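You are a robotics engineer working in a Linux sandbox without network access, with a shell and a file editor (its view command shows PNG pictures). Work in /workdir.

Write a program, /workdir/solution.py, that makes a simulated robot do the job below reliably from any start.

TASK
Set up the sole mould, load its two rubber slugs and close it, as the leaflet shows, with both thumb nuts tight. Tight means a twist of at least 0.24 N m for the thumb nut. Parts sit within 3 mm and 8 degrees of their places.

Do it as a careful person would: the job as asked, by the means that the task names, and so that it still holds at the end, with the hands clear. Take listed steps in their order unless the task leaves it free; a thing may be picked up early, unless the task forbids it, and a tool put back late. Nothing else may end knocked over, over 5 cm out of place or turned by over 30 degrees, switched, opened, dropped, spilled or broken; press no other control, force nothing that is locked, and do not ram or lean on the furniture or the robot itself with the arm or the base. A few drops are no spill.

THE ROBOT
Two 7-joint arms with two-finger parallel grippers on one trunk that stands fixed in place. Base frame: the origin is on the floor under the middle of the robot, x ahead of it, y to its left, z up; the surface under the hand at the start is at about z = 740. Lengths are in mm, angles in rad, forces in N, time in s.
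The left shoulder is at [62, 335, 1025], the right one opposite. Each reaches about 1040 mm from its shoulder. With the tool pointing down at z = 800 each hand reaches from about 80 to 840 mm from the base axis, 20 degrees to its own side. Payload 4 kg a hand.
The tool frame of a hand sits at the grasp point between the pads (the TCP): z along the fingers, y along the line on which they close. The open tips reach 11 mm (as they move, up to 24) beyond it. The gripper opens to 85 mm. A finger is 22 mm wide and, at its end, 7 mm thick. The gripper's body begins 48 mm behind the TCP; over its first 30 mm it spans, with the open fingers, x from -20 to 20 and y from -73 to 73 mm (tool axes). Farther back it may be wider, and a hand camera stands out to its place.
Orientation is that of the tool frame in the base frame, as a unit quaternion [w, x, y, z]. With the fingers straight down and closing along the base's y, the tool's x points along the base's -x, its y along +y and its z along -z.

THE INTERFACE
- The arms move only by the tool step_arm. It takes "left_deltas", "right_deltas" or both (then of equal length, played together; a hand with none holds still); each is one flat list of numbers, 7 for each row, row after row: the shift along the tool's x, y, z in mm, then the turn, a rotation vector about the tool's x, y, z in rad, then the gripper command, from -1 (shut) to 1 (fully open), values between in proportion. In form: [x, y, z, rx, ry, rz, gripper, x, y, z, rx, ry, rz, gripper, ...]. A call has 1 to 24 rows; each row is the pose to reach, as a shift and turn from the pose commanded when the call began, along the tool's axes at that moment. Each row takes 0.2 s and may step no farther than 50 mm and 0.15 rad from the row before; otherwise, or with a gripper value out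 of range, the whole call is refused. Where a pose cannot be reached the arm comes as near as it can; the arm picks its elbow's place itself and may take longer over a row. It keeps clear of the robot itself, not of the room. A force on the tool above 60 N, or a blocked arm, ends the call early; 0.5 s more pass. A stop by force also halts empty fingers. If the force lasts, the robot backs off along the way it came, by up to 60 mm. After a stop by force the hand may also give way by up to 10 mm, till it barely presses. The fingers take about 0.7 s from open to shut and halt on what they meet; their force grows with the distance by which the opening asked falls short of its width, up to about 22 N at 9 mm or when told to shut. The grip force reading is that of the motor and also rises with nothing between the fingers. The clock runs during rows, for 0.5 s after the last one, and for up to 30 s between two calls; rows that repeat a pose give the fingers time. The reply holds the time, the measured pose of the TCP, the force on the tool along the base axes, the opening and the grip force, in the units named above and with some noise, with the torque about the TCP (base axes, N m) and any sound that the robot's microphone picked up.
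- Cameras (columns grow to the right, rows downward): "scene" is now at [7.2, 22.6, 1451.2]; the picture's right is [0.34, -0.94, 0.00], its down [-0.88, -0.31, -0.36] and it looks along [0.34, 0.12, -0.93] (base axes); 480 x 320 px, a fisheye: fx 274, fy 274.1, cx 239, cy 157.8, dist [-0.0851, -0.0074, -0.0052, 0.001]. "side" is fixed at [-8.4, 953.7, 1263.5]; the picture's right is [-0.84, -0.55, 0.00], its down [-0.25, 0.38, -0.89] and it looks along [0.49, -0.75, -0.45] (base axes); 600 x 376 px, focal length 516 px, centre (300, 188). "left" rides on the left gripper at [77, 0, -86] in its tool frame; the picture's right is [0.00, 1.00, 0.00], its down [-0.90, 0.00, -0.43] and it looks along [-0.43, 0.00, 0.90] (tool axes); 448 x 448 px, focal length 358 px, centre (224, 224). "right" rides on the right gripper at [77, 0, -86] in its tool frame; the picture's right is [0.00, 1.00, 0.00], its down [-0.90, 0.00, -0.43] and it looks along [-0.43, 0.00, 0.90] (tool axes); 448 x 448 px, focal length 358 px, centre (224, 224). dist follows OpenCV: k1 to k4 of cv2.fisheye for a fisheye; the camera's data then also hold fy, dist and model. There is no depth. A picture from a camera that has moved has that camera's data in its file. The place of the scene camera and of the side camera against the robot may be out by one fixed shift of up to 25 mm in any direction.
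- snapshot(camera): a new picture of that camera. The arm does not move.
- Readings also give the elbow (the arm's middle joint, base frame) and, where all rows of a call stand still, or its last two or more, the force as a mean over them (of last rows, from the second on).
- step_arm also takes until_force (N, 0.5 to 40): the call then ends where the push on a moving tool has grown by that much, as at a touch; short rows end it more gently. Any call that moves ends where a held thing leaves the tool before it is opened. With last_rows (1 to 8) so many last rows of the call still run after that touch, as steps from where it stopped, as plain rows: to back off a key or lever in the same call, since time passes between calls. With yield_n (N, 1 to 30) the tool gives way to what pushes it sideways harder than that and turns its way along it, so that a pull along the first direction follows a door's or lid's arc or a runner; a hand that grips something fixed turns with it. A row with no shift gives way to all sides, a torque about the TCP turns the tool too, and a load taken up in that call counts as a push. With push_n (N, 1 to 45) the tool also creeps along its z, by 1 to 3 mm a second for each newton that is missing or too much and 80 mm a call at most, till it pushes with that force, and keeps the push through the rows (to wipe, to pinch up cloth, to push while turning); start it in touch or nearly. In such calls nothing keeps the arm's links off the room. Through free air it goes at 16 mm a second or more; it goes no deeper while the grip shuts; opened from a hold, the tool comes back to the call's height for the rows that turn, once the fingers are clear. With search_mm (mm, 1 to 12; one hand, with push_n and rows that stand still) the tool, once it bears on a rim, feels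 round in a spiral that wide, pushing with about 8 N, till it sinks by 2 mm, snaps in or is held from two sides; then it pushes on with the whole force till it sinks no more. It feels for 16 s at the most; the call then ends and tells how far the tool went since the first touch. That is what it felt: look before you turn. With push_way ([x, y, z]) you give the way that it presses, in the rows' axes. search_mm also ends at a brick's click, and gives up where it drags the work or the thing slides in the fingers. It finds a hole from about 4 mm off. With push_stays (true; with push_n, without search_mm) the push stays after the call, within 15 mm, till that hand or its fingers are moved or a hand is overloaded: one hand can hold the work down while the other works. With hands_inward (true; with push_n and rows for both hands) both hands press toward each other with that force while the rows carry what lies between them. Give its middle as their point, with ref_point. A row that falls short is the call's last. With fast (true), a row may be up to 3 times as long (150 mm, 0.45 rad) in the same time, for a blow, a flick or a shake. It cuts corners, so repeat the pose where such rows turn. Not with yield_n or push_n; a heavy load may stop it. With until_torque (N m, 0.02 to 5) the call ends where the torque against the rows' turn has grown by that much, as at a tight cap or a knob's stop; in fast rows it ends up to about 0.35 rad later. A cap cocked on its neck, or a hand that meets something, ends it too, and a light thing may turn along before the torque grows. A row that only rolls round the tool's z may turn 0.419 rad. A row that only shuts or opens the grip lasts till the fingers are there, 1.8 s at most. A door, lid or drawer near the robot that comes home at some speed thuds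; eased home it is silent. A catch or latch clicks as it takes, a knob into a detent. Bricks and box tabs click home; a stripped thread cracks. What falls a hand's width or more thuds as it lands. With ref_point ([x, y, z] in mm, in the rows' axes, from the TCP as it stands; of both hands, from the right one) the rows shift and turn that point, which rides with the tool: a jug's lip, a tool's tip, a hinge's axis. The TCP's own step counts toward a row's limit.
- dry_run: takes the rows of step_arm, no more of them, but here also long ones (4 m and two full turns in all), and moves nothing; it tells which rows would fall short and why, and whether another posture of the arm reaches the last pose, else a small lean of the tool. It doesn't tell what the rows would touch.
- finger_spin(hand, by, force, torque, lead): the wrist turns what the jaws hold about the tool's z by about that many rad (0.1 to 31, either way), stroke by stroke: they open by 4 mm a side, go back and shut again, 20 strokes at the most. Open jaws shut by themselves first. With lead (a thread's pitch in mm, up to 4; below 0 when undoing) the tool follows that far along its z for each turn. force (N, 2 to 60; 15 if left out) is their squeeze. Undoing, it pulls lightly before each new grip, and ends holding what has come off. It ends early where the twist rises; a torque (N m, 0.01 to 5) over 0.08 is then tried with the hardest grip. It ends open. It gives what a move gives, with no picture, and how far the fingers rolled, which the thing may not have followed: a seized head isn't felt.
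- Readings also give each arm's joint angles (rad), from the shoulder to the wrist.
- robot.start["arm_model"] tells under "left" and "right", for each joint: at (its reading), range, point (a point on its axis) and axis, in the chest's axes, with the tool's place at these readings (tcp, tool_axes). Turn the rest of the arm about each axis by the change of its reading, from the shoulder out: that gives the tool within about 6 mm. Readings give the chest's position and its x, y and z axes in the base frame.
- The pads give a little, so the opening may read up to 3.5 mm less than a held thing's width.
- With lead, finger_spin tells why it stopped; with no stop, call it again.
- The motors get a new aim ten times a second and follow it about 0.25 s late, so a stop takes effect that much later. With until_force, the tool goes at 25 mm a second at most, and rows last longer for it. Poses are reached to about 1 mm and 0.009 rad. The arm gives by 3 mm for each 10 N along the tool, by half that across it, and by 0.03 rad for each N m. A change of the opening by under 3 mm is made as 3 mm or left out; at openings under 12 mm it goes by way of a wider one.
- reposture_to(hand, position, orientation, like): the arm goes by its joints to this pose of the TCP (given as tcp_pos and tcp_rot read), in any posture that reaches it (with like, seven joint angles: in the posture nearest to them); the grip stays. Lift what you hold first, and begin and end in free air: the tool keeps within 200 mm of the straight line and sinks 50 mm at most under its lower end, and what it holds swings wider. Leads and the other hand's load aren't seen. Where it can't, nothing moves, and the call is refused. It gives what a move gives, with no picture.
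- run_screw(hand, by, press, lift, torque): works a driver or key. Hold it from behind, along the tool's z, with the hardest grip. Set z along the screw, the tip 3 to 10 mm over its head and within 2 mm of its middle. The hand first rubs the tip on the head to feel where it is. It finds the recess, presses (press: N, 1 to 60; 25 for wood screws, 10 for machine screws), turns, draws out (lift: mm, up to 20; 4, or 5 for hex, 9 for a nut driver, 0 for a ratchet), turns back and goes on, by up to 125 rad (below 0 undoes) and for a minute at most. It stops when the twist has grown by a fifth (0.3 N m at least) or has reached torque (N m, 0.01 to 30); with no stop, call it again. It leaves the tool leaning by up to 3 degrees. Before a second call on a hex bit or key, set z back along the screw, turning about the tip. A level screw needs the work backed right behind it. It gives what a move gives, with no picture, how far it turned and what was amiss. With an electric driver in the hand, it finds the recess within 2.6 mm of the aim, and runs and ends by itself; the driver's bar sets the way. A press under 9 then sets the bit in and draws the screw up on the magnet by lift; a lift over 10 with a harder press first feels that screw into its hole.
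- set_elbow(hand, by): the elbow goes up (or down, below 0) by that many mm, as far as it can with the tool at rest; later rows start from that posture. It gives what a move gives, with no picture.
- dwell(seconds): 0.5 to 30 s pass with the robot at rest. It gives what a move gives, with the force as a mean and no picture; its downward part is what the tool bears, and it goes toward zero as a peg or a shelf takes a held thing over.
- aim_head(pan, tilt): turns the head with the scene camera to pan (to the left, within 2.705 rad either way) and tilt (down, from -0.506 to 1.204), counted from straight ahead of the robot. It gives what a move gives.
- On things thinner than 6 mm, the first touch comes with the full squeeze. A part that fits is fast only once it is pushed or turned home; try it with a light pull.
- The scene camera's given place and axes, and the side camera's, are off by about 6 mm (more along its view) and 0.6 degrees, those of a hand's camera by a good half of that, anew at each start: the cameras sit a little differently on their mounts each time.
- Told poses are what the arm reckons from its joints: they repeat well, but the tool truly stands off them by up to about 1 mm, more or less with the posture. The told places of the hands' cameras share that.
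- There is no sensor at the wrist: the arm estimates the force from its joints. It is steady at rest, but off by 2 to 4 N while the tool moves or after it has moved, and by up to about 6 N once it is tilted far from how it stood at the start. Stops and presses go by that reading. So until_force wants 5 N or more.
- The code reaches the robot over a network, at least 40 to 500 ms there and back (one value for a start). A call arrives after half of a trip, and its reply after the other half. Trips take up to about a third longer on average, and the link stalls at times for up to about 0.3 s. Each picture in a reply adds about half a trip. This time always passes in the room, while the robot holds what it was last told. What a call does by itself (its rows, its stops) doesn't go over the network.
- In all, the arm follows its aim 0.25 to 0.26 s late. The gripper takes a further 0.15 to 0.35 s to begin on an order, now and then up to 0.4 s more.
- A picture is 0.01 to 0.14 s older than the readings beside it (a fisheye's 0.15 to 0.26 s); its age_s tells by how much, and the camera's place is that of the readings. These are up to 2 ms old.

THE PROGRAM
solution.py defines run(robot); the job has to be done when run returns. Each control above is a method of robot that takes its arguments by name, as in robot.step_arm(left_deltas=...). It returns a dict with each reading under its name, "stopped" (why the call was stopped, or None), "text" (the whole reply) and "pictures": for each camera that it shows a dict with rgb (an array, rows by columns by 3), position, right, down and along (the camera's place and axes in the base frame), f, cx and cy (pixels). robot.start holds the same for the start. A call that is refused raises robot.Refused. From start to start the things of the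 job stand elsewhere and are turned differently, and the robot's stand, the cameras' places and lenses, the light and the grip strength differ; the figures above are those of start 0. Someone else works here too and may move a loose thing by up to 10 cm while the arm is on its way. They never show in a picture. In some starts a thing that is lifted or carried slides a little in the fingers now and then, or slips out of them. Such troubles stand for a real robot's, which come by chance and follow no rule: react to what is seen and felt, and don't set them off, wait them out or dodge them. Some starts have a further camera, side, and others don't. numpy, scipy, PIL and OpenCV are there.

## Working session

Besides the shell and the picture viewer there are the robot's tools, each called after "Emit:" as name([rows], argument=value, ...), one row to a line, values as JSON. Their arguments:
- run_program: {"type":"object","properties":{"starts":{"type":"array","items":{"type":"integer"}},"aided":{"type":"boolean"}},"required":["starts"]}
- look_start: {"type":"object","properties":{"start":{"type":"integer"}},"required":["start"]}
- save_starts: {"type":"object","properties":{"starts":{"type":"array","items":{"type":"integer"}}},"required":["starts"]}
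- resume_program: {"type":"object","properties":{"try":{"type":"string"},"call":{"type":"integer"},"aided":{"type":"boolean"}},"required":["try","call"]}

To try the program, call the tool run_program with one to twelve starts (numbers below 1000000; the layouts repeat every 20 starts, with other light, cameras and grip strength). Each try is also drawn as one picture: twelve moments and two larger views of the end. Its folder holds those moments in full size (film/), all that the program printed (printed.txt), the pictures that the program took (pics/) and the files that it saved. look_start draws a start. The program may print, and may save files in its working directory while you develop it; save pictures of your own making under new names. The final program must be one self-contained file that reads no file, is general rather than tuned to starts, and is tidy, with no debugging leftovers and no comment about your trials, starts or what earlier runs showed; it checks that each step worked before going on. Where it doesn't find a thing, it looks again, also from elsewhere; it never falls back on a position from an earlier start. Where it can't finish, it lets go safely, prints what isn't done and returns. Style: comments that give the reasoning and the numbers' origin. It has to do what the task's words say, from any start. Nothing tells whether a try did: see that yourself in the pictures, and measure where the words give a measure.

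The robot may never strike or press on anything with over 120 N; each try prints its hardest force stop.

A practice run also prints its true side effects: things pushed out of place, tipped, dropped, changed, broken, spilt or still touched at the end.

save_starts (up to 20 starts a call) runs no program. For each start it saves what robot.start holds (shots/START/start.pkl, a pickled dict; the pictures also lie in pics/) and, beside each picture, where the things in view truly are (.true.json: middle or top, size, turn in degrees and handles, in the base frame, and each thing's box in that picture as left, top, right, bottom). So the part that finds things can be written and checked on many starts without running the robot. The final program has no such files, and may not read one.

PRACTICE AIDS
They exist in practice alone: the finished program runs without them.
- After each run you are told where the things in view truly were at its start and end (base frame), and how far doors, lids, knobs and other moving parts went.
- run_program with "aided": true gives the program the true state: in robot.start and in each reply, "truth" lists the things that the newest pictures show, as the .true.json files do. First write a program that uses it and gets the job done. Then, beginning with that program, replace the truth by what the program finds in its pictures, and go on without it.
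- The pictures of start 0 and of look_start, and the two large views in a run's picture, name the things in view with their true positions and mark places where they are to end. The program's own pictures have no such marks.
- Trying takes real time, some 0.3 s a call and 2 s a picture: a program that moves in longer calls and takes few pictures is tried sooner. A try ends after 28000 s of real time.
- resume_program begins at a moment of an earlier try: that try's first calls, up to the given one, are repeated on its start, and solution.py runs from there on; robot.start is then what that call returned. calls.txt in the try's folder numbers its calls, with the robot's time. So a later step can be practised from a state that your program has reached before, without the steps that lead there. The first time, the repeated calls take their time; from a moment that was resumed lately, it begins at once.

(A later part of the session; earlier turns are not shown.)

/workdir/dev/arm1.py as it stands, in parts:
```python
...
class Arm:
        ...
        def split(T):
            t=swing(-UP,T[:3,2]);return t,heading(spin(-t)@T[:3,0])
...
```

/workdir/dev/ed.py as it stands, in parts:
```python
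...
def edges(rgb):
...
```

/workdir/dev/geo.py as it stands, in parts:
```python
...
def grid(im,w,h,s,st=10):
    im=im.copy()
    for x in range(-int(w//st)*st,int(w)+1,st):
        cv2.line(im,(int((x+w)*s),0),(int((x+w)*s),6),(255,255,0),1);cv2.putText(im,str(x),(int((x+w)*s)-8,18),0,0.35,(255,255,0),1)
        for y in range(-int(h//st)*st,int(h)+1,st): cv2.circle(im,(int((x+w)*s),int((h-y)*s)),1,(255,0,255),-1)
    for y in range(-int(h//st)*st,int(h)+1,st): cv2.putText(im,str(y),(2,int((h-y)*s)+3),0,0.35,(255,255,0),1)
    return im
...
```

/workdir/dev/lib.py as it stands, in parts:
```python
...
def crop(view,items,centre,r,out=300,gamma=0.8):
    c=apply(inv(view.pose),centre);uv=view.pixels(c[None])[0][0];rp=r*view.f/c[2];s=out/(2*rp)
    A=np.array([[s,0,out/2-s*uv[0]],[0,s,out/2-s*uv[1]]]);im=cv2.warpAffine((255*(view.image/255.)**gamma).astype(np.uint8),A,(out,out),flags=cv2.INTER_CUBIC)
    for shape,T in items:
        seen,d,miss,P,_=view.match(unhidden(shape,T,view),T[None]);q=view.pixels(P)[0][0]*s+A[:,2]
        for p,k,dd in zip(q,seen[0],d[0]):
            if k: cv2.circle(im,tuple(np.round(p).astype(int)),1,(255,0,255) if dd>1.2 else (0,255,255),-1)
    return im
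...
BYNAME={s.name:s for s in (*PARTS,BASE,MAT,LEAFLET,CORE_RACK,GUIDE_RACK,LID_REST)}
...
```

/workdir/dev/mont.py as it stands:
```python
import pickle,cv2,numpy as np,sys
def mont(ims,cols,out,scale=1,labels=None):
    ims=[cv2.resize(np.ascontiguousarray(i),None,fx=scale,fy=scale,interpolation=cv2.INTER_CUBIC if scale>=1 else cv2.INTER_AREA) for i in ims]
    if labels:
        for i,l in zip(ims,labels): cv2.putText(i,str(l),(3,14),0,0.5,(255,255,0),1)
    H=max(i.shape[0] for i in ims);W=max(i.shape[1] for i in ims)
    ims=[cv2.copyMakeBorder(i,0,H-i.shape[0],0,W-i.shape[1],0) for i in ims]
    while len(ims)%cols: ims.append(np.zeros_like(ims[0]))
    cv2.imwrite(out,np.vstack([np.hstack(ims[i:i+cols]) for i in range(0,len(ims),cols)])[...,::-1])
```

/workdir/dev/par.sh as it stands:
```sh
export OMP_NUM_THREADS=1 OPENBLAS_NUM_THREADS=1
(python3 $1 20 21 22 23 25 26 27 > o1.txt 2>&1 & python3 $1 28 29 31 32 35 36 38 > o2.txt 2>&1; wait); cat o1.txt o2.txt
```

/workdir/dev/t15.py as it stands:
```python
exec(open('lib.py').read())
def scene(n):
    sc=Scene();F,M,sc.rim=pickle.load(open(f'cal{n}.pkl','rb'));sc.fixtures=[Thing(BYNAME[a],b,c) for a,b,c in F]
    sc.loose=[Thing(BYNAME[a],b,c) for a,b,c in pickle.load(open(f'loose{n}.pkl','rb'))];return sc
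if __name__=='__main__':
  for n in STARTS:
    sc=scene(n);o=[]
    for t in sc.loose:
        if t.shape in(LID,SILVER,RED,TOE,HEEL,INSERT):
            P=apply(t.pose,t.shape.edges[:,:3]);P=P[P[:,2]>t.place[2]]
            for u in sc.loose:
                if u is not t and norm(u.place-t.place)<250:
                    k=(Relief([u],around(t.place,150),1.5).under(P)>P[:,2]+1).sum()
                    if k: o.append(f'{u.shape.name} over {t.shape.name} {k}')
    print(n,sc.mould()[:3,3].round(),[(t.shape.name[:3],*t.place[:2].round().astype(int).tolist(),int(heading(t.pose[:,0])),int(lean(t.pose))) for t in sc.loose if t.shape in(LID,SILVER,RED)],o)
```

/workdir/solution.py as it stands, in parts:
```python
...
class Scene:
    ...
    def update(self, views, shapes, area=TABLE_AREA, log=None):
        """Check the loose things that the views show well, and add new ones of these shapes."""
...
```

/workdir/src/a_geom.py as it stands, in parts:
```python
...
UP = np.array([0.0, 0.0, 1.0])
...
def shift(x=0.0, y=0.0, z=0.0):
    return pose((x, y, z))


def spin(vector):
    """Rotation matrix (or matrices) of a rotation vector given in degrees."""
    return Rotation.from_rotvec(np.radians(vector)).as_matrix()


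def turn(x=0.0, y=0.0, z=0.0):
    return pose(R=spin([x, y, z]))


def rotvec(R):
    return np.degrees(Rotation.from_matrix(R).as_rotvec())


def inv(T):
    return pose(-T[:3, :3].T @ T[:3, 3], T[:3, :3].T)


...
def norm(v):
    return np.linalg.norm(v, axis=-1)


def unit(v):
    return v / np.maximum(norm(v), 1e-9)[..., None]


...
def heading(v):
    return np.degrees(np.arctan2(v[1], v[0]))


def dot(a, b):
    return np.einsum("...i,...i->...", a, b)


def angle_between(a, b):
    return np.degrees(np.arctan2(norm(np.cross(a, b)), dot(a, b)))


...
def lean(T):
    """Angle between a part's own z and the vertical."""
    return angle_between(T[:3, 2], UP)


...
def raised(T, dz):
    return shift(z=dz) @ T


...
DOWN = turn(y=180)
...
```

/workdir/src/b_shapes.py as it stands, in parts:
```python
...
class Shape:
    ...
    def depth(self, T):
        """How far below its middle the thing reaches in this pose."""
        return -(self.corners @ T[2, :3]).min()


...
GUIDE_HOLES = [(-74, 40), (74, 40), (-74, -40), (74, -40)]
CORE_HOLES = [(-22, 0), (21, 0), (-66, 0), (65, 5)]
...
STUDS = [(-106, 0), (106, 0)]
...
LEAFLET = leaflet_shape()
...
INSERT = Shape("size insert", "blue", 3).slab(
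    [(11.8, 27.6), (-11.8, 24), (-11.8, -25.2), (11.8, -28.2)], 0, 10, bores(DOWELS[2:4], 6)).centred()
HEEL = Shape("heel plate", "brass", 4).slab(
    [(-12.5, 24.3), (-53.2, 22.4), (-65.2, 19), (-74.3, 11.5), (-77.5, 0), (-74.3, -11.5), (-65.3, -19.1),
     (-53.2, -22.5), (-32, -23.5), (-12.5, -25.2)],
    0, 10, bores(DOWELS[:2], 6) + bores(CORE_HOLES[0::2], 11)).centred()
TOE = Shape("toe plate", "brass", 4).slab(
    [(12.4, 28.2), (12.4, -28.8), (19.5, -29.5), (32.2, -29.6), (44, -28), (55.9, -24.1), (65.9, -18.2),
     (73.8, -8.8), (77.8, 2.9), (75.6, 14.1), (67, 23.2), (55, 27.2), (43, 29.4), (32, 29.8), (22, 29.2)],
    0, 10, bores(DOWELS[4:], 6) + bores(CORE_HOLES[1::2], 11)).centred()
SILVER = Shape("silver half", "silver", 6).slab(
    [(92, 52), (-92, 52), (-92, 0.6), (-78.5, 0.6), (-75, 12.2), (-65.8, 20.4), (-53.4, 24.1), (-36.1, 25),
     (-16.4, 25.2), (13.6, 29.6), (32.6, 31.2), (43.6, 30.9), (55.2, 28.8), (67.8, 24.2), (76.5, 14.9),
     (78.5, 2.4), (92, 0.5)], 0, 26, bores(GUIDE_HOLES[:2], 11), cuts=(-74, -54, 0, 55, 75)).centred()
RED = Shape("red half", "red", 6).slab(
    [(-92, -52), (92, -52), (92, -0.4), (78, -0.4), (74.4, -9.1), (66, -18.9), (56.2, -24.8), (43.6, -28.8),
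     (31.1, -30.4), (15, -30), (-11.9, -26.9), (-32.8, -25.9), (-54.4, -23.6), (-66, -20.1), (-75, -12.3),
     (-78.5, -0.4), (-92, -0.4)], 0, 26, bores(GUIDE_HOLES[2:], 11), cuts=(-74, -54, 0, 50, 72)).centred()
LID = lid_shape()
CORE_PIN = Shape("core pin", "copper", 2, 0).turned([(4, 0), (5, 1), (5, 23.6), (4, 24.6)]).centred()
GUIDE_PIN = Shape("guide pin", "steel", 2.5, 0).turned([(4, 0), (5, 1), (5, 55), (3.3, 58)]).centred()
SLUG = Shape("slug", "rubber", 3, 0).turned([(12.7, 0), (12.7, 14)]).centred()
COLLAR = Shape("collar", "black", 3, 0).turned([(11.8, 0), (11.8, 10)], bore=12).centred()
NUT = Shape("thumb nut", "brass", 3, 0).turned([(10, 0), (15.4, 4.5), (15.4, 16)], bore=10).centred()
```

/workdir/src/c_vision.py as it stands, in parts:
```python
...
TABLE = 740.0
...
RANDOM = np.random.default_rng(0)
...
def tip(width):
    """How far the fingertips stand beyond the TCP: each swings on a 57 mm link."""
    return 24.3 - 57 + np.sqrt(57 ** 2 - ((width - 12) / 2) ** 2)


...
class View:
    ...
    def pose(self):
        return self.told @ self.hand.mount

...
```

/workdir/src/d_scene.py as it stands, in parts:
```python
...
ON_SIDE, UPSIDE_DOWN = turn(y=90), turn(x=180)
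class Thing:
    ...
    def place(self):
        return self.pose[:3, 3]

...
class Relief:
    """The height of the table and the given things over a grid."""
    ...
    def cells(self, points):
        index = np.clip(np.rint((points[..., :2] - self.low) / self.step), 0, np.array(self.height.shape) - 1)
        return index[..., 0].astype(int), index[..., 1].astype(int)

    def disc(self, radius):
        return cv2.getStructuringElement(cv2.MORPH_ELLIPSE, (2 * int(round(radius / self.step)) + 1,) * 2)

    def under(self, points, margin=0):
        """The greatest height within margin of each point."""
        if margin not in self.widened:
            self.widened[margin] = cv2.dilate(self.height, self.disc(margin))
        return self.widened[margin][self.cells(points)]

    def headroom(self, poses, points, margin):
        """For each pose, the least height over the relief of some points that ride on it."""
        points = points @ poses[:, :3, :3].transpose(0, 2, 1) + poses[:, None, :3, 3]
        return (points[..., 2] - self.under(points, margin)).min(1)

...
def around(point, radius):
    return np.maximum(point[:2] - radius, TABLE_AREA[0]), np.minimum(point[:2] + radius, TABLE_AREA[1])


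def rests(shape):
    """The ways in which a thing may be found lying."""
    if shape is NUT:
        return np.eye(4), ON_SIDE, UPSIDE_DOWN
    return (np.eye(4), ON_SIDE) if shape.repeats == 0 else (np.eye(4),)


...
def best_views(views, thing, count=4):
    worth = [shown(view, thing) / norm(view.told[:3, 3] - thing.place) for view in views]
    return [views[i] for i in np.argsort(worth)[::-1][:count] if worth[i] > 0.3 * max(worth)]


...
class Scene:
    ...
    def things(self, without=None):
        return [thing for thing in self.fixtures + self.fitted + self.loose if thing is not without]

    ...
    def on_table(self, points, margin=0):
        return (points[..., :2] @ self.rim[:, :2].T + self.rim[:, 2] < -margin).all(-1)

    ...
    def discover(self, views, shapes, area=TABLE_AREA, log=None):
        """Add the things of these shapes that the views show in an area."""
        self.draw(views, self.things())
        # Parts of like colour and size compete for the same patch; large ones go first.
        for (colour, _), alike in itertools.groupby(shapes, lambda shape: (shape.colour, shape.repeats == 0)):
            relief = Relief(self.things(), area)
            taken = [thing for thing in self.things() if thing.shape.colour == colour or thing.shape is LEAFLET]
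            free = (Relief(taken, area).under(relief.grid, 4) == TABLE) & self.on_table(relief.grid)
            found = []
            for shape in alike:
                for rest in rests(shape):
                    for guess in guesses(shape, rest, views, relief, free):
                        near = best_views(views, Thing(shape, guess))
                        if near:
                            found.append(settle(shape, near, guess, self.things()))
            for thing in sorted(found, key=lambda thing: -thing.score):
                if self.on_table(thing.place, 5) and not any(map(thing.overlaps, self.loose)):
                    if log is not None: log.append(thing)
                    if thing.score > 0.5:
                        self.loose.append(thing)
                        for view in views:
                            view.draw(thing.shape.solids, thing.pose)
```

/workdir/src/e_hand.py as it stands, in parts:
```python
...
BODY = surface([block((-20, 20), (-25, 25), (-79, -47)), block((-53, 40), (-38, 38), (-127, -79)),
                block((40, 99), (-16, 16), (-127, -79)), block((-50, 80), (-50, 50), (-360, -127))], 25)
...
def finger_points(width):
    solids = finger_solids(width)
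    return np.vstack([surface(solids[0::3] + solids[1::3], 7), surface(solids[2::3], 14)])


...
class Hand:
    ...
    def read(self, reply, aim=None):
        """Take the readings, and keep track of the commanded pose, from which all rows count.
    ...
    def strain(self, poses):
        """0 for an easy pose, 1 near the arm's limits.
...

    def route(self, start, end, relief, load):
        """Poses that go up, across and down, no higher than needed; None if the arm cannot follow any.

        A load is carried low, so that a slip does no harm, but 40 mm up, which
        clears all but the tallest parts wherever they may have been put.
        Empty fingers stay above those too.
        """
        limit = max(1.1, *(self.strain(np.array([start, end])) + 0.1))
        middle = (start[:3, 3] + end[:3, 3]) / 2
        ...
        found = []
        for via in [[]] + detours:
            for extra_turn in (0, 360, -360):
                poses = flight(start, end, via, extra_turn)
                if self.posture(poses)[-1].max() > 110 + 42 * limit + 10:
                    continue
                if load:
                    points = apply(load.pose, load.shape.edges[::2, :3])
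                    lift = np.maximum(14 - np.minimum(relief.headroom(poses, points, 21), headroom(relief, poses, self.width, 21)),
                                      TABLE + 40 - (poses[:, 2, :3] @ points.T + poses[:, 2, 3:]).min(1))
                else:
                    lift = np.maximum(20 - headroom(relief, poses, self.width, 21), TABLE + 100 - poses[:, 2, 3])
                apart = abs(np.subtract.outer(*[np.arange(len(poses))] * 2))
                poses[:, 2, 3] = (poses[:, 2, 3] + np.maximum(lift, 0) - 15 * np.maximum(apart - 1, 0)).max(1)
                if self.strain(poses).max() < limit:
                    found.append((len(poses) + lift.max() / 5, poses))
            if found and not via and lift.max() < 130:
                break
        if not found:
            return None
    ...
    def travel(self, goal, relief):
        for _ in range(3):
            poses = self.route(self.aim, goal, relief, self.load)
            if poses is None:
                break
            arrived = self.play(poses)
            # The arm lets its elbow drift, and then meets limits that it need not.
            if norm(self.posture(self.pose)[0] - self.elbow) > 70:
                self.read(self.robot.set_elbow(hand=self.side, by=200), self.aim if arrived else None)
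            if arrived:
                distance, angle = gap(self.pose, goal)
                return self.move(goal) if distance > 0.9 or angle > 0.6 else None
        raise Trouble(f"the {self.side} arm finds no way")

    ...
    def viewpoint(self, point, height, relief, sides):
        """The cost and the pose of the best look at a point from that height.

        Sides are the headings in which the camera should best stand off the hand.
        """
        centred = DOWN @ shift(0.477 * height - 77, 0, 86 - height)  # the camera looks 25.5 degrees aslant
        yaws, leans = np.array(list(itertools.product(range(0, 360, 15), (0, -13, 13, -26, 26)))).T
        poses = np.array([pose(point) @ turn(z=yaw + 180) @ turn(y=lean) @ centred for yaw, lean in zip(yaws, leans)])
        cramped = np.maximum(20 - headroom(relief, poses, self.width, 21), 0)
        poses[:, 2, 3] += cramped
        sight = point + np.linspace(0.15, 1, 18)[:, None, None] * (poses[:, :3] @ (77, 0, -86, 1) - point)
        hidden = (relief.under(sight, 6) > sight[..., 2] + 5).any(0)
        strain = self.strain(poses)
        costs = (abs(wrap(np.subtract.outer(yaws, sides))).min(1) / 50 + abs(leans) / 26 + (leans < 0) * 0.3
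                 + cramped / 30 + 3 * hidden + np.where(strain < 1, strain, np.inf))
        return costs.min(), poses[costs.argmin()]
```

```bash
cd /workdir
cat > src/f_plan.py <<'E'


# ----------------------------------------------------------------------------
# Which hand takes which part, how, and where to
# ----------------------------------------------------------------------------
class Seat:
    """A place in the mould. A part first meets its pins or holes at the height entry above it."""

    def __init__(self, shape, x, y, z, entry):
        self.shape, self.entry = shape, entry
        self.pose = shift(x, y, z) @ pose(shape.origin)


# The leaflet's steps. The insert goes first while there is room for the fingers
# on both its sides. A nut comes to rest on the start of the thread.
STEPS = [
    [Seat(INSERT, 0, 0, 0, 7)], [Seat(HEEL, 0, 0, 0, 7)], [Seat(TOE, 0, 0, 0, 7)],
    [Seat(CORE_PIN, x, y, 0, 10) for x, y in CORE_HOLES],
    [Seat(SLUG, x, y, 10, 0) for x, y in ((-44, 0), (43, 2.5))],
    [Seat(GUIDE_PIN, x, y, -16, 16) for x, y in GUIDE_HOLES],
    [Seat(SILVER, 0, 0, 0, 42)], [Seat(RED, 0, 0, 0, 42)],
    [Seat(LID, 0, 0, 26, 34)],
    [Seat(COLLAR, x, y, 34, 26) for x, y in STUDS],
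    [Seat(NUT, x, y, 48, 12) for x, y in STUDS],
]

# Where the middle between the fingertips may go (x, y, z as drawn), the heading
# of the pads, the part's width there, and a cost. The tips stay 2 mm or more
# above whatever is beside the part in the mould.
HOLDS = {
    INSERT: [(0, 0, 2, 90, 23.8, 0), (0, 9, 2, 90, 23.8, 0.8), (0, -9, 2, 90, 23.8, 0.8), (0, -0.3, 2, 0, 54, 2.5)],
    HEEL: [(-42, -0.1, 2, 0, 47.6, 0), (-45, 0, 2, 90, 65, 2.5)],
    TOE: [(38, 0.1, 2, 0, 59.1, 0), (45, 3, 2, 90, 65, 2.5)],
    SILVER: [(0, 39.8, 13, 0, 26.5, 0), (-20, 38.6, 13, 0, 27, 1.5)],
    RED: [(0, -40.2, 13, 0, 25.3, 0), (-20, -39.2, 13, 0, 25.5, 1.5), (20, -41, 13, 0, 22.5, 1.5)],
    LID: [(0, 0, 26, 0, 16.1, 0)],
    CORE_PIN: [(0, 0, 12.5, 0, 9.9, 0), (0, 0, 16, 0, 9.9, 1), (5, 0, 12.5, 0, 9.9, 1), (-5, 0, 12.5, 0, 9.9, 1)],
    GUIDE_PIN: [(0, 0, 32, 0, 9.9, 0), (0, 0, 43, 0, 9.9, 1)],
    SLUG: [(0, 0, 2.5, 0, 26, 0), (5, 0, 2.5, 0, 26, 1), (-5, 0, 2.5, 0, 26, 1)],
    COLLAR: [(0, 0, 2, 0, 23.3, 0), (5, 0, 2, 0, 23.3, 1), (-5, 0, 2, 0, 23.3, 1)],
    NUT: [(0, 0, 4, 0, 31.3, 0), (0, 0, 10.5, 0, 31.3, 1.5)],
}
PAD = 11.0  # half a finger's width


class Grip:
    """A way to hold a thing: the tool's pose in the thing's own axes."""

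    def __init__(self, tool, width, cost=0.0):
        self.tool, self.width, self.cost = tool, width, cost


@functools.lru_cache(None)
def grips(shape):
    """All ways to hold a shape, cheapest first; a pitch leans the hand about the line on which it closes."""
    def grip(x, y, z, yaw, pitch, width, cost):
        tips = pose(-shape.origin) @ shift(x, y, z) @ turn(z=yaw) @ turn(y=pitch) @ DOWN
        return Grip(tips @ shift(z=-tip(width)), width, cost)

    found = [grip(x, y, z + PAD * np.sin(np.radians(abs(pitch))), yaw + back, pitch, width, cost + abs(pitch) / 18)
             for x, y, z, yaw, width, cost in HOLDS[shape] for pitch in (0, -14, 14, -26, 26)
             for back in ((0, 180) if shape.repeats else (0,))]
    if not shape.repeats:
        # To stand up what lies on its side, the hand leans one way in taking it and the
        # other way in setting it down. The pads' corners have to clear the table both times.
        width = HOLDS[shape][0][4]
        for pitch in (35, 45, 55) + ((135,) if shape is NUT else ()):
            sin, cos = np.sin(np.radians(pitch)), np.cos(np.radians(pitch))
            beyond = min(width / 2 - 1.2 - PAD * abs(cos), 4 * sin)
            for extra in (0, 16) if shape is GUIDE_PIN else (0,):
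                z = max(1.5 + PAD * sin + extra, shape.size[2] / 2 - 6 * abs(cos))
                found += [grip(-side * beyond, 0, z if cos > 0 else shape.size[2] - z, 0, side * pitch, width, 3)
                          for side in (-1, 1)]
    return sorted(found, key=lambda one: one.cost)


def twins(shape, T, reversible=False):
    """The poses in which a thing looks as it does in T."""
    if shape.repeats:
        return np.array([T @ turn(z=angle) for angle in range(0, 360, shape.repeats)])
    if 2 < lean(T) < 178:
        T = T @ turn(z=heading(T[2]))  # begin where the fingers close along a level line
    ends = (np.eye(4), UPSIDE_DOWN) if reversible or shape in (CORE_PIN, SLUG, COLLAR) else (np.eye(4),)
    return np.array([T @ end @ turn(z=angle) for end in ends for angle in range(0, 360, 15)])


def backed_off(tools, distance):
    """Tool poses moved as steeply upwards as the pads can slide along what is between them."""
    closing = tools[..., :3, 1]
    out = tools.copy()
    out[..., :3, 3] += distance * unit(UP - closing * closing[..., 2:])
    return out


class Site:
    """Where a thing is to be taken or left, in any of some poses, with the fingers wider by any of spares."""

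    def __init__(self, what, poses, others, spares, cost=0.0):
        self.what, self.poses, self.spares, self.cost = what, poses, spares, cost
        self.relief = Relief(others, around(poses[0, :3, 3], 130), 1.5)

    def room(self, tools, width):
        """By how much each tool pose may be out before a finger hits something, and the opening for it."""
        best, opening = np.full(len(tools), -1.0), np.zeros(len(tools))
        way = np.vstack([backed_off(tools, distance) for distance in (0, 15, 35)])
        for spare in self.spares:
            alive = self.relief.headroom(tools, finger_points(round(width)), 0) > 0.3
            for margin in (0, 1.5, 3, 4.5, 7.5):
                alive &= (self.relief.headroom(way, finger_points(round(width + spare)), margin) > 0.3).reshape(3, -1).all(0)
                better = alive & (min(margin, spare / 2) > best)
                best[better], opening[better] = min(margin, spare / 2), width + spare
        return best, opening

    def stances(self, hands, grip, relief):
        """The thing's poses that allow this grip, the openings, and the costs for each hand."""
        tools = self.poses @ grip.tool
        strains = np.array([np.maximum(hand.strain(tools), hand.strain(raised(tools, 70))) for hand in hands])
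        usable = (strains < 1).any(0) & (tools[:, 2, 2] < -0.5) & (relief.headroom(tools, BODY, 6) > 5)
        if not usable.any():
            return self.poses[:0], np.zeros(0), strains[:, :0]
        tools, strains = tools[usable], strains[:, usable]
        margin, opening = self.room(tools, grip.width)
        costs = self.cost + 5 / (1 + np.maximum(margin, 0)) + 3 * abs(tools[:, 2, 1]) + 1.5 * strains ** 2
        return self.poses[usable], opening, np.where((strains < 1) & (margin >= 0), costs, np.inf)


class Plan:
    def __init__(self, cost, hand, grip, thing, lying, opening, seat, goal):
        self.cost, self.hand, self.grip, self.thing, self.opening, self.seat = cost, hand, grip, thing, opening, seat
        self.lying, self.goal = lying, goal  # the thing's pose before and after
        self.take, self.leave = lying @ grip.tool, goal @ grip.tool


def cheapest(hands, scene, sources, targets, choice):
    """The best plan to bring one of the sources to one of the targets by a choice of grips, or None."""
    relief, plans = Relief(scene.things()), []
    for grip in choice:
        if len(plans) > 8 and grip.cost + 1.5 > min(plan.cost for plan in plans):
            break
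        takes = [(site, *site.stances(hands, grip, relief)) for site in sources]
        takes = [take for take in takes if np.isfinite(take[-1]).any()]
        leaves = [(site, *site.stances(hands, grip, relief)) for site in targets if takes]
        for (source, lying, opening, first), (target, goals, _, second) in itertools.product(takes, leaves):
            for i, hand in enumerate(hands):
                # Small turns and short ways are preferred, so a hand keeps to the plan that it has begun.
                tools = lying @ grip.tool
                costs = (grip.cost + first[i] + norm(tools[:, :3, 3] - hand.pose[:3, 3]) / 1500
                         + np.minimum(angle_between(tools[:, :3, 0], hand.pose[:3, 0]), 30) / 100)[:, None] + second[i]
                costs += angle_between(tools[:, None, :3, 0], (goals @ grip.tool)[:, :3, 0]) / 300
                if np.isfinite(costs).any():
                    a, b = np.unravel_index(costs.argmin(), costs.shape)
                    plans.append(Plan(costs[a, b], hand, grip, source.what, lying[a], opening[a], target.what, goals[b]))
    for plan in sorted(plans, key=lambda plan: plan.cost)[:20]:
        load = Thing(plan.thing.shape, inv(plan.grip.tool))
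        if plan.hand.route(plan.take, raised(plan.leave, 45), Relief(scene.things(plan.thing)), load, plan.grip.width):
            return plan
    return None


def free_sites(hands, scene, thing, rest):
    """Some level, empty places within easy reach of both hands, for a thing to wait in the given attitude."""
    others, shape = scene.things(thing), thing.shape
    relief, mould = Relief(others), scene.mould()
    lowest = cv2.erode(relief.height, relief.disc(6))
    spots = relief.grid[::6, ::6].reshape(-1, 2)
    spots = spots[scene.on_table(spots, shape.radius + 25)]
    reach = np.array([norm(spots - hand.shoulder[:2]) for hand in hands])
    awkward = (np.maximum(reach - 560, 0).sum(0) + 2 * np.maximum(370 - reach, 0).sum(0)) / 100
    sites = []
    for yaw in (0, 90, -90, 180) if shape.repeats else (0,):
        poses = np.tile(mould @ turn(z=yaw) @ rest, (len(spots), 1, 1))
        level = relief.under(spots)
        poses[:, :3, 3] = np.c_[spots, level + shape.depth(rest)]
        points = shape.edges[::3, :3] @ poses[:, :3, :3].transpose(0, 2, 1) + poses[:, None, :3, 3]
        even = (level < TABLE + 10) & (lowest[relief.cells(points)].min(1) > level - 1)
        crowded = [relief.under(points, margin).max(1) > level + 1 for margin in (12, 24, 39, 60)]
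        costs = np.where(even & ~crowded[0], awkward + np.dot((1.5, 0.7, 0.3), crowded[1:]), np.inf)
        costs += abs(yaw) / 90 + norm(spots - thing.place[:2]) / 600 + 0.2 * RANDOM.random(len(spots))
        for _ in range(4):
            i = costs.argmin()
            if np.isfinite(costs[i]):
                turns = twins(shape, poses[i], rest is ON_SIDE)
                if rest is ON_SIDE:
                    turns = np.vstack([pose(poses[i, :3, 3]) @ turn(z=angle) @ pose(-poses[i, :3, 3]) @ turns
                                       for angle in range(0, 180, 30)])
                sites.append(Site(None, turns, others, (8,), costs[i]))
                costs[norm(spots - spots[i]) < 90] = np.inf
    return sites


def make_plan(hands, scene, things, seats):
    """Straight into a seat if one grip serves both ends; else to a place from which the next try is easier."""
    shape = things[0].shape
    sources = [Site(thing, twins(shape, thing.pose), scene.things(thing), (16, 10, 6)) for thing in things]
    others = [thing for thing in scene.things() if thing not in things]
    targets = [Site(seat, twins(shape, scene.mould() @ seat.pose), others, (7,)) for seat in seats]
    plan = cheapest(hands, scene, sources, targets, grips(shape)) if seats else None
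    for source in sources:
        upside_down = shape is NUT and lean(source.what.pose) > 120
        plan = plan or cheapest(hands, scene, [source], free_sites(hands, scene, source.what, rests(shape)[upside_down]),
                                grips(shape))
    return plan
E
python3 - <<'E'
import re
p='/workdir/src/e_hand.py';s=open(p).read()
s=s.replace("def route(self, start, end, relief, load):","def route(self, start, end, relief, load, width):")
s=s.replace("""np.minimum(relief.headroom(poses, points, 21), headroom(relief, poses, self.width, 21)),""","""np.minimum(relief.headroom(poses, points, 21), headroom(relief, poses, width, 21)),""")
s=s.replace("lift = np.maximum(20 - headroom(relief, poses, self.width, 21), TABLE + 100","lift = np.maximum(20 - headroom(relief, poses, width, 21), TABLE + 100")
s=s.replace("poses = self.route(self.aim, goal, relief, self.load)","poses = self.route(self.aim, goal, relief, self.load, self.width)")
s=s.replace("cramped = np.maximum(20 - headroom(relief, poses, self.width, 21), 0)","cramped = np.maximum(20 - headroom(relief, poses, 85, 21), 0)")
open(p,'w').write(s)
p='/workdir/src/d_scene.py';s=open(p).read()
s=s.replace("""            taken = [thing for thing in self.things() if thing.shape.colour == colour or thing.shape is LEAFLET]
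""","""            taken = [thing for thing in self.things() if thing.shape.colour == colour or thing.shape is LEAFLET
                     or (thing.shape is LID and colour == "black")]  # the lid's handle is black too
""")
open(p,'w').write(s)
E
cd dev && cat > t16.py <<'E'
exec(open('t15.py').read().split("if __name__")[0])
class FR:
    def __init__(s,n): s.start={'chest position':[0,0,1025]};[s.start.update({f'{k}_tcp_pos':p,f'{k}_tcp_rot':[0,0,1,0],f'{k}_gripper_width':85,f'{k}_contact_force':[0,0,0],f'{k}_elbow':[0,0,0]}) for k,p in(('left',[400,400,1000]),('right',[400,-200,1000]))]
def desc(p):
    d=rotvec((inv(DOWN)@p.grip.tool)[:3,:3]);pit=angle_between(-p.grip.tool[:3,2],UP)
    return f"{p.hand.side[0]}{'' if p.seat else '*'}{p.cost:.0f}"+(f"p{pit:.0f}" if pit>1 else '')+(f"o{p.opening-p.grip.width:.0f}" if p.opening-p.grip.width<15 else '')
if __name__=='__main__':
  for n in map(int,sys.argv[1:]):
    sc=scene(n);r=FR(n);H=[Hand(r,'left'),Hand(r,'right')];o=[];t0=time.time()
    lid=[t for t in sc.loose if t.shape is LID][0]
    sc.loose=[t for t in sc.loose if not(t.shape is COLLAR and norm(t.place-lid.place)<70)]
    for step in STEPS:
        seats=list(step);sh=seats[0].shape;o.append(sh.name[:4]+':')
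        for k in range(12):
            th=sorted([t for t in sc.loose if t.shape is sh],key=lambda t:-t.score)[:len(seats)]
            if not seats or not th: break
            p=make_plan(H,sc,th,seats)
            if p is None: o.append(f'NONE{[(t.place.round().tolist(),int(lean(t.pose))) for t in th]}');break
            o.append(desc(p));p.thing.pose=p.goal;p.hand.pose=p.leave
            if p.seat: seats.remove(p.seat);sc.loose.remove(p.thing);sc.fitted.append(p.thing)
    print(n,f'{time.time()-t0:.0f}s',' '.join(o),flush=True)
E
sh par.sh t16.py
```

```text
20 3s size: l3 heel: l2 toe : l2 core: l2 r2 l2 l3p14 slug: r2 l3p14 guid: r2 l2 r2 l3p14 silv: l2 red : l3p14 lid: l2 coll: l2 l3 thum: r2 l3p14
21 3s size: r4p26 heel: l3 toe : l2 core: l2 l2 l2 r4p26 slug: l2 l3p14 guid: l2 l2 l2 l3 silv: l2 red : l3 lid: l2 coll: l2 r3 thum: l2 r3
22 3s size: l2 heel: l2 toe : l2 core: l2 l2 l2 l3 slug: r2 r3p14 guid: l2 l2 l2 r3p14 silv: l3 red : r4p14 lid: l2 coll: r2 l3p14 thum: r2 l2
23 3s size: r2 heel: r2 toe : r*6 r2 core: r2 r2 r2 r2 slug: r2 l3 guid: r2 r2 r2 r3 silv: l3o10 red : r3p14 lid: l3 coll: l2 r2 thum: r2 r3
25 3s size: l3 heel: r4 toe : r3p14 core: l2 l2 r2 r2 slug: r2 l3p14 guid: r2 r2 r2 r2 silv: l3 red : l5p26 lid: l2 coll: l2 r2 thum: r3 l3p14
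26 3s size: l2 heel: r4p26 toe : l2 core: l2 l2 l2 r3p14 slug: r3p14 l3 guid: l2 l2 l2 l3 silv: l2 red : l3p14 lid: l3 coll: l2 r2 thum: r2 r5p55
27 3s size: l3 heel: l3 toe : r3 core: l2 l2 r2 r3 slug: r3 r3p14 guid: r2 l2 r3 r3p14 silv: l3 red : l4p14 lid: l3 coll: r2 r4p26 thum: r2 l3o10
28 3s size: l2 heel: r2 toe : r3o10 core: r2 r2 r2 r2 slug: r2 r2 guid: l2 r2 r2 r2 silv: l3 red : r4p14 lid: l2 coll: r3p14 l3p14 thum: l2 l3
29 3s size: l*8p14o6 l2 heel: l3 toe : l2 core: l2 l2 r2 NONE[([569.0, 77.0, 745.0], 90)] slug: l2 r2 guid: r2 l2 r2 l3p14 silv: l2 red : l4p14 lid: l2 coll: r2 thum: r2 l2
31 3s size: l2 heel: r4p14 toe : r3 core: l2 r2 r3 r3p14 slug: l2 r2 guid: r2 l2 r3 r3p14 silv: l2 red : r3p14 lid: l3 coll: r3 thum: r2 l4p26
32 3s size: l2 heel: l2 toe : l2 core: l2 l2 l3 r3p14 slug: l2 r3p14 guid: l2 l2 r3p14 l3p14 silv: l2 red : l3p14 lid: l4p14 coll: r3p14 l3p14 thum: l2 l2
35 3s size: l2 heel: r*4p14 l2 toe : r2 core: r2 r2 r3 l*6p55 l2 slug: r2 l2 guid: r2 r2 r3p14 r3p14 silv: l2o10 red : l4p14 lid: l2 coll: l2 r2 thum: r2 r4p14
36 3s size: r4p14 heel: l3 toe : l2 core: l2 r2 l3 r4p14 slug: l2 r3 guid: l2 r2 r2 r3p14 silv: l2 red : l3p14 lid: l2 coll: r2 r6p45 thum: r2 l2
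38 3s size: r3 heel: l4p14 toe : l2 core: l2 l2 r3p14 r3p14 slug: l2o10 r6p35 guid: l2 l2 l2 l3 silv: l4p14 red : l4p14 lid: l2 coll: l2 l2 thum: r2 l3
```

```bash
cd /workdir/dev && cat > t17.py <<'E'
exec(open('t16.py').read().split("if __name__")[0])
H,V,T,_=cal(29);sc=scene(29)
t=[t for t in sc.loose if t.shape is CORE_PIN and lean(t.pose)>60][0];print(t.pose[:3].round(2))
vs=best_views(V,t,4)
mont([crop(v,[(t.shape,t.pose)],t.place,70,330) for v in vs[:3]],3,'o.png')
for f in sc.fixtures: print(f.shape.name,f.place.round(1),heading(f.pose[:,0]).round(1))
E
python3 t17.py
```

```text
Traceback (most recent call last):
  File "/workdir/dev/t17.py", line 1, in <module>
    exec(open('t16.py').read().split("if __name__")[0])
    ~~~~^^^^^^^^^^^^^^^^^^^^^^^^^^^^^^^^^^^^^^^^^^^^^^^
  File "<string>", line 1
    exec(open('t15.py').read().split("
                                     ^
SyntaxError: unterminated string literal (detected at line 1)
```

View /workdir/dev/o.png

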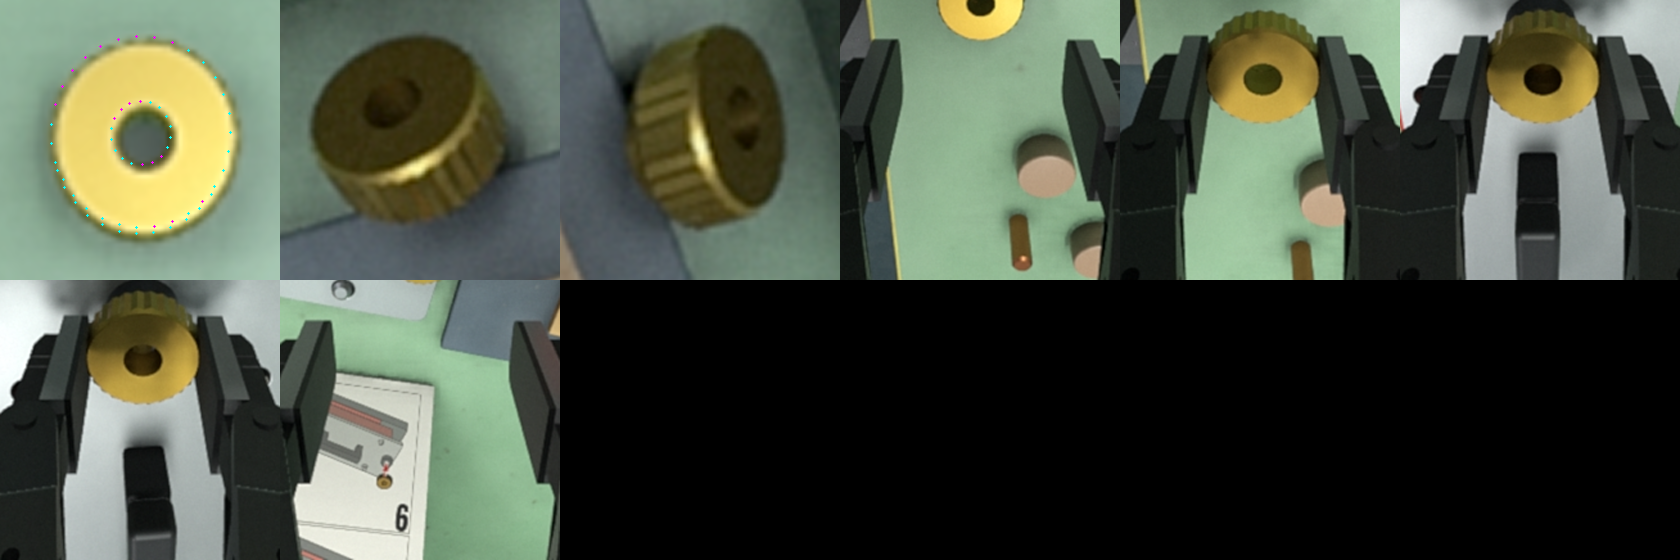

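```bash
cd /workdir/dev && cat >> lib.py <<'E'
def scene(n):
    sc=Scene();F,M,sc.rim=pickle.load(open(f'/workdir/dev/cal{n}.pkl','rb'));sc.fixtures=[Thing(BYNAME[a],b,c) for a,b,c in F]
    sc.loose=[Thing(BYNAME[a],b,c) for a,b,c in pickle.load(open(f'/workdir/dev/loose{n}.pkl','rb'))];return sc
class FR:
    def __init__(s,n=0): s.start={'chest position':[0,0,1025]};[s.start.update({f'{k}_tcp_pos':p,f'{k}_tcp_rot':[0,0,1,0],f'{k}_gripper_width':85,f'{k}_contact_force':[0,0,0],f'{k}_elbow':[0,0,0]}) for k,p in(('left',[400,400,1000]),('right',[400,-200,1000]))]
def desc(p):
    pit=angle_between(-p.grip.tool[:3,2],UP)
    return f"{p.hand.side[0]}{'' if p.seat else '*'}{p.cost:.0f}"+(f"p{pit:.0f}" if pit>1 else '')+(f"o{p.opening-p.grip.width:.0f}" if p.opening-p.grip.width<15 else '')
E
python3 - <<'E'
s=open('t16.py').read();open('t16.py','w').write("exec(open('lib.py').read())\n"+s[s.rindex("if __name__"):])
s=open('t17.py').read().split('\n');s[0]="exec(open('lib.py').read())";open('t17.py','w').write('\n'.join(s))
E
python3 t17.py
```

```text
[[  0.    -1.     0.01 569.35]
 [ -0.     0.01   1.    76.89]
 [ -1.    -0.    -0.   744.98]]
base [491.  219.7 782. ] -90.1
core pin rack [520.3 -70.  752.5] -90.1
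guide pin rack [575.3 -70.  755.5] -90.1
mat [450.2 509.5 744.5] -90.0
mat [449.7 -68.8 744.4] -90.1
lid rest [534.2 511.8 752.5] -89.9
leaflet [758.4 233.6 871. ] -89.1
```

View /workdir/dev/o.png

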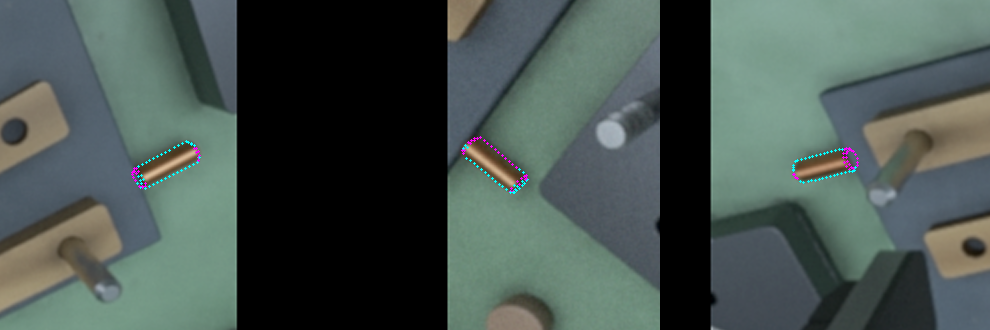

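```bash
cd /workdir && python3 - <<'E'
p='/workdir/src/f_plan.py';s=open(p).read()
a=s.index("@functools.lru_cache(None)\ndef grips");b=s.index("def backed_off")
s=s[:a]+'''def make_grip(shape, x, y, z, yaw, pitch, width, cost):
    """A pitch leans the hand about the line on which it closes."""
    tips = pose(-shape.origin) @ shift(x, y, z) @ turn(z=yaw) @ turn(y=pitch) @ DOWN
    return Grip(tips @ shift(z=-tip(width)), width, cost)


def top_grips(shape):
    return [make_grip(shape, x, y, z + PAD * np.sin(np.radians(abs(pitch))), yaw + back, pitch, width, cost + abs(pitch) / 15)
            for x, y, z, yaw, width, cost in HOLDS[shape] for pitch in (0, -14, 14, -26, 26)
            for back in ((0, 180) if shape.repeats else (0,))]


def side_grips(shape):
    """For a round thing on its side. To stand it up, the hand leans one way in taking it and
    the other way in setting it down; the pads' corners have to clear the table both times."""
    if shape.repeats:
        return []
    width, length, found = HOLDS[shape][0][4], shape.size[2], []
    for pitch in (35, 45, 55, 90, 135):
        sin, cos = np.sin(np.radians(pitch)), np.cos(np.radians(pitch))
        beyond = min(width / 2 - 1.2 - PAD * abs(cos), 4 * sin)
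        z = max(1.5 + PAD * sin, length / 2 - 6 * cos)
        heights = {90: (length / 2, length / 2 - 5, length / 2 + 5), 135: (length - 1.5 - PAD * sin,)}.get(pitch, (z,))
        if shape is GUIDE_PIN and pitch < 90:
            heights = (17.5 + PAD * sin,)  # above the 16 mm that go into the base
        found += [make_grip(shape, -side * beyond, 0, z, 0, side * pitch, width, 3) for side in (-1, 1) for z in heights]
    return found


def twins(shape, T):
    """The poses in which a thing looks as it does in T."""
    if shape.repeats:
        return np.array([T @ turn(z=angle) for angle in range(0, 360, shape.repeats)])
    if 2 < lean(T) < 178:
        T = T @ turn(z=heading(T[2]))  # begin where the fingers close along a level line
    ends = (np.eye(4), UPSIDE_DOWN) if shape in (CORE_PIN, SLUG, COLLAR) else (np.eye(4),)
    return np.array([T @ end @ turn(z=angle) for end in ends for angle in range(0, 360, 15)])


'''+s[b:]
s=s.replace("    for grip in choice:\n","    for grip in sorted(choice, key=lambda grip: grip.cost):\n")
s=s.replace('''                turns = twins(shape, poses[i], rest is ON_SIDE)
                if rest is ON_SIDE:
                    turns = np.vstack([pose(poses[i, :3, 3]) @ turn(z=angle) @ pose(-poses[i, :3, 3]) @ turns
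                                       for angle in range(0, 180, 30)])
                sites.append(Site(None, turns, others, (8,), costs[i]))
''','''                turns = [twins(shape, pose(poses[i, :3, 3], spin(angle * UP) @ poses[i, :3, :3]))
                         for angle in (range(0, 360, 45) if rest is ON_SIDE else (0,))]
                sites.append(Site(None, np.vstack(turns), others, (8,), costs[i]))
''')
a=s.index("def make_plan")
s=s[:a]+'''def make_plan(hands, scene, things, seats):
    """Straight into a seat if one grip serves both ends; else to a place from which the next try is easier."""
    shape = things[0].shape
    every = top_grips(shape) + side_grips(shape)
    sources = [Site(thing, twins(shape, thing.pose), scene.things(thing), (16, 10, 6)) for thing in things]
    others = [thing for thing in scene.things() if thing not in things]
    targets = [Site(seat, twins(shape, scene.mould() @ seat.pose), others, (7,)) for seat in seats]
    # A slanting grip is too rough for a seat, but a guide pin is too slim to be stood on the table.
    plan = seats and cheapest(hands, scene, sources, targets, every if shape is GUIDE_PIN else top_grips(shape))
    for rest, source in itertools.product(rests(shape)[:2], sources):
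        if not plan and (rest is not ON_SIDE or lean(source.what.pose) > 50):
            plan = cheapest(hands, scene, [source], free_sites(hands, scene, source.what, rest), every)
    return plan
'''
open(p,'w').write(s)
E
cd dev; sh par.sh t16.py | grep -- '\*\|NONE' | cut -c1-250
```

```text
23 3s size: r2 heel: r2 toe : r*6 r2 core: r2 r2 r2 r2 slug: r2 l3 guid: r2 r2 r2 r3 silv: l3o10 red : r3p14 lid: l3 coll: l2 r2 thum: r2 r3
26 3s size: l2 heel: r4p26 toe : l2 core: l2 l2 l2 r3p14 slug: l3 r3p14 guid: l2 l2 l2 l3 silv: l2 red : l4p14 lid: l3 coll: l2 r2 thum: r2 r*6p55 l2
29 4s size: l*8p14o6 l2 heel: l3 toe : l2 core: l2 l2 r2 l*5p90 r*7p45 l2 slug: l2 r3 guid: r2 l2 r2 l3p14 silv: l2 red : l4p14 lid: l2 coll: r2 thum: r2 l2
35 3s size: l2 heel: r*4p14 l2 toe : r2 core: r2 r2 r3 l*6p55 l2 slug: r2 l2 guid: r2 r2 r3p14 r3p14 silv: l2o10 red : l4p14 lid: l2 coll: l2 r2 thum: r2 r4p14
36 3s size: r4p14 heel: l3 toe : l2 core: l2 r2 l3 r4p14 slug: l2 r3 guid: l2 r2 r2 r3p14 silv: l2 red : l3 lid: l2 coll: r2 r*7p135 l2 thum: l2 r2
```

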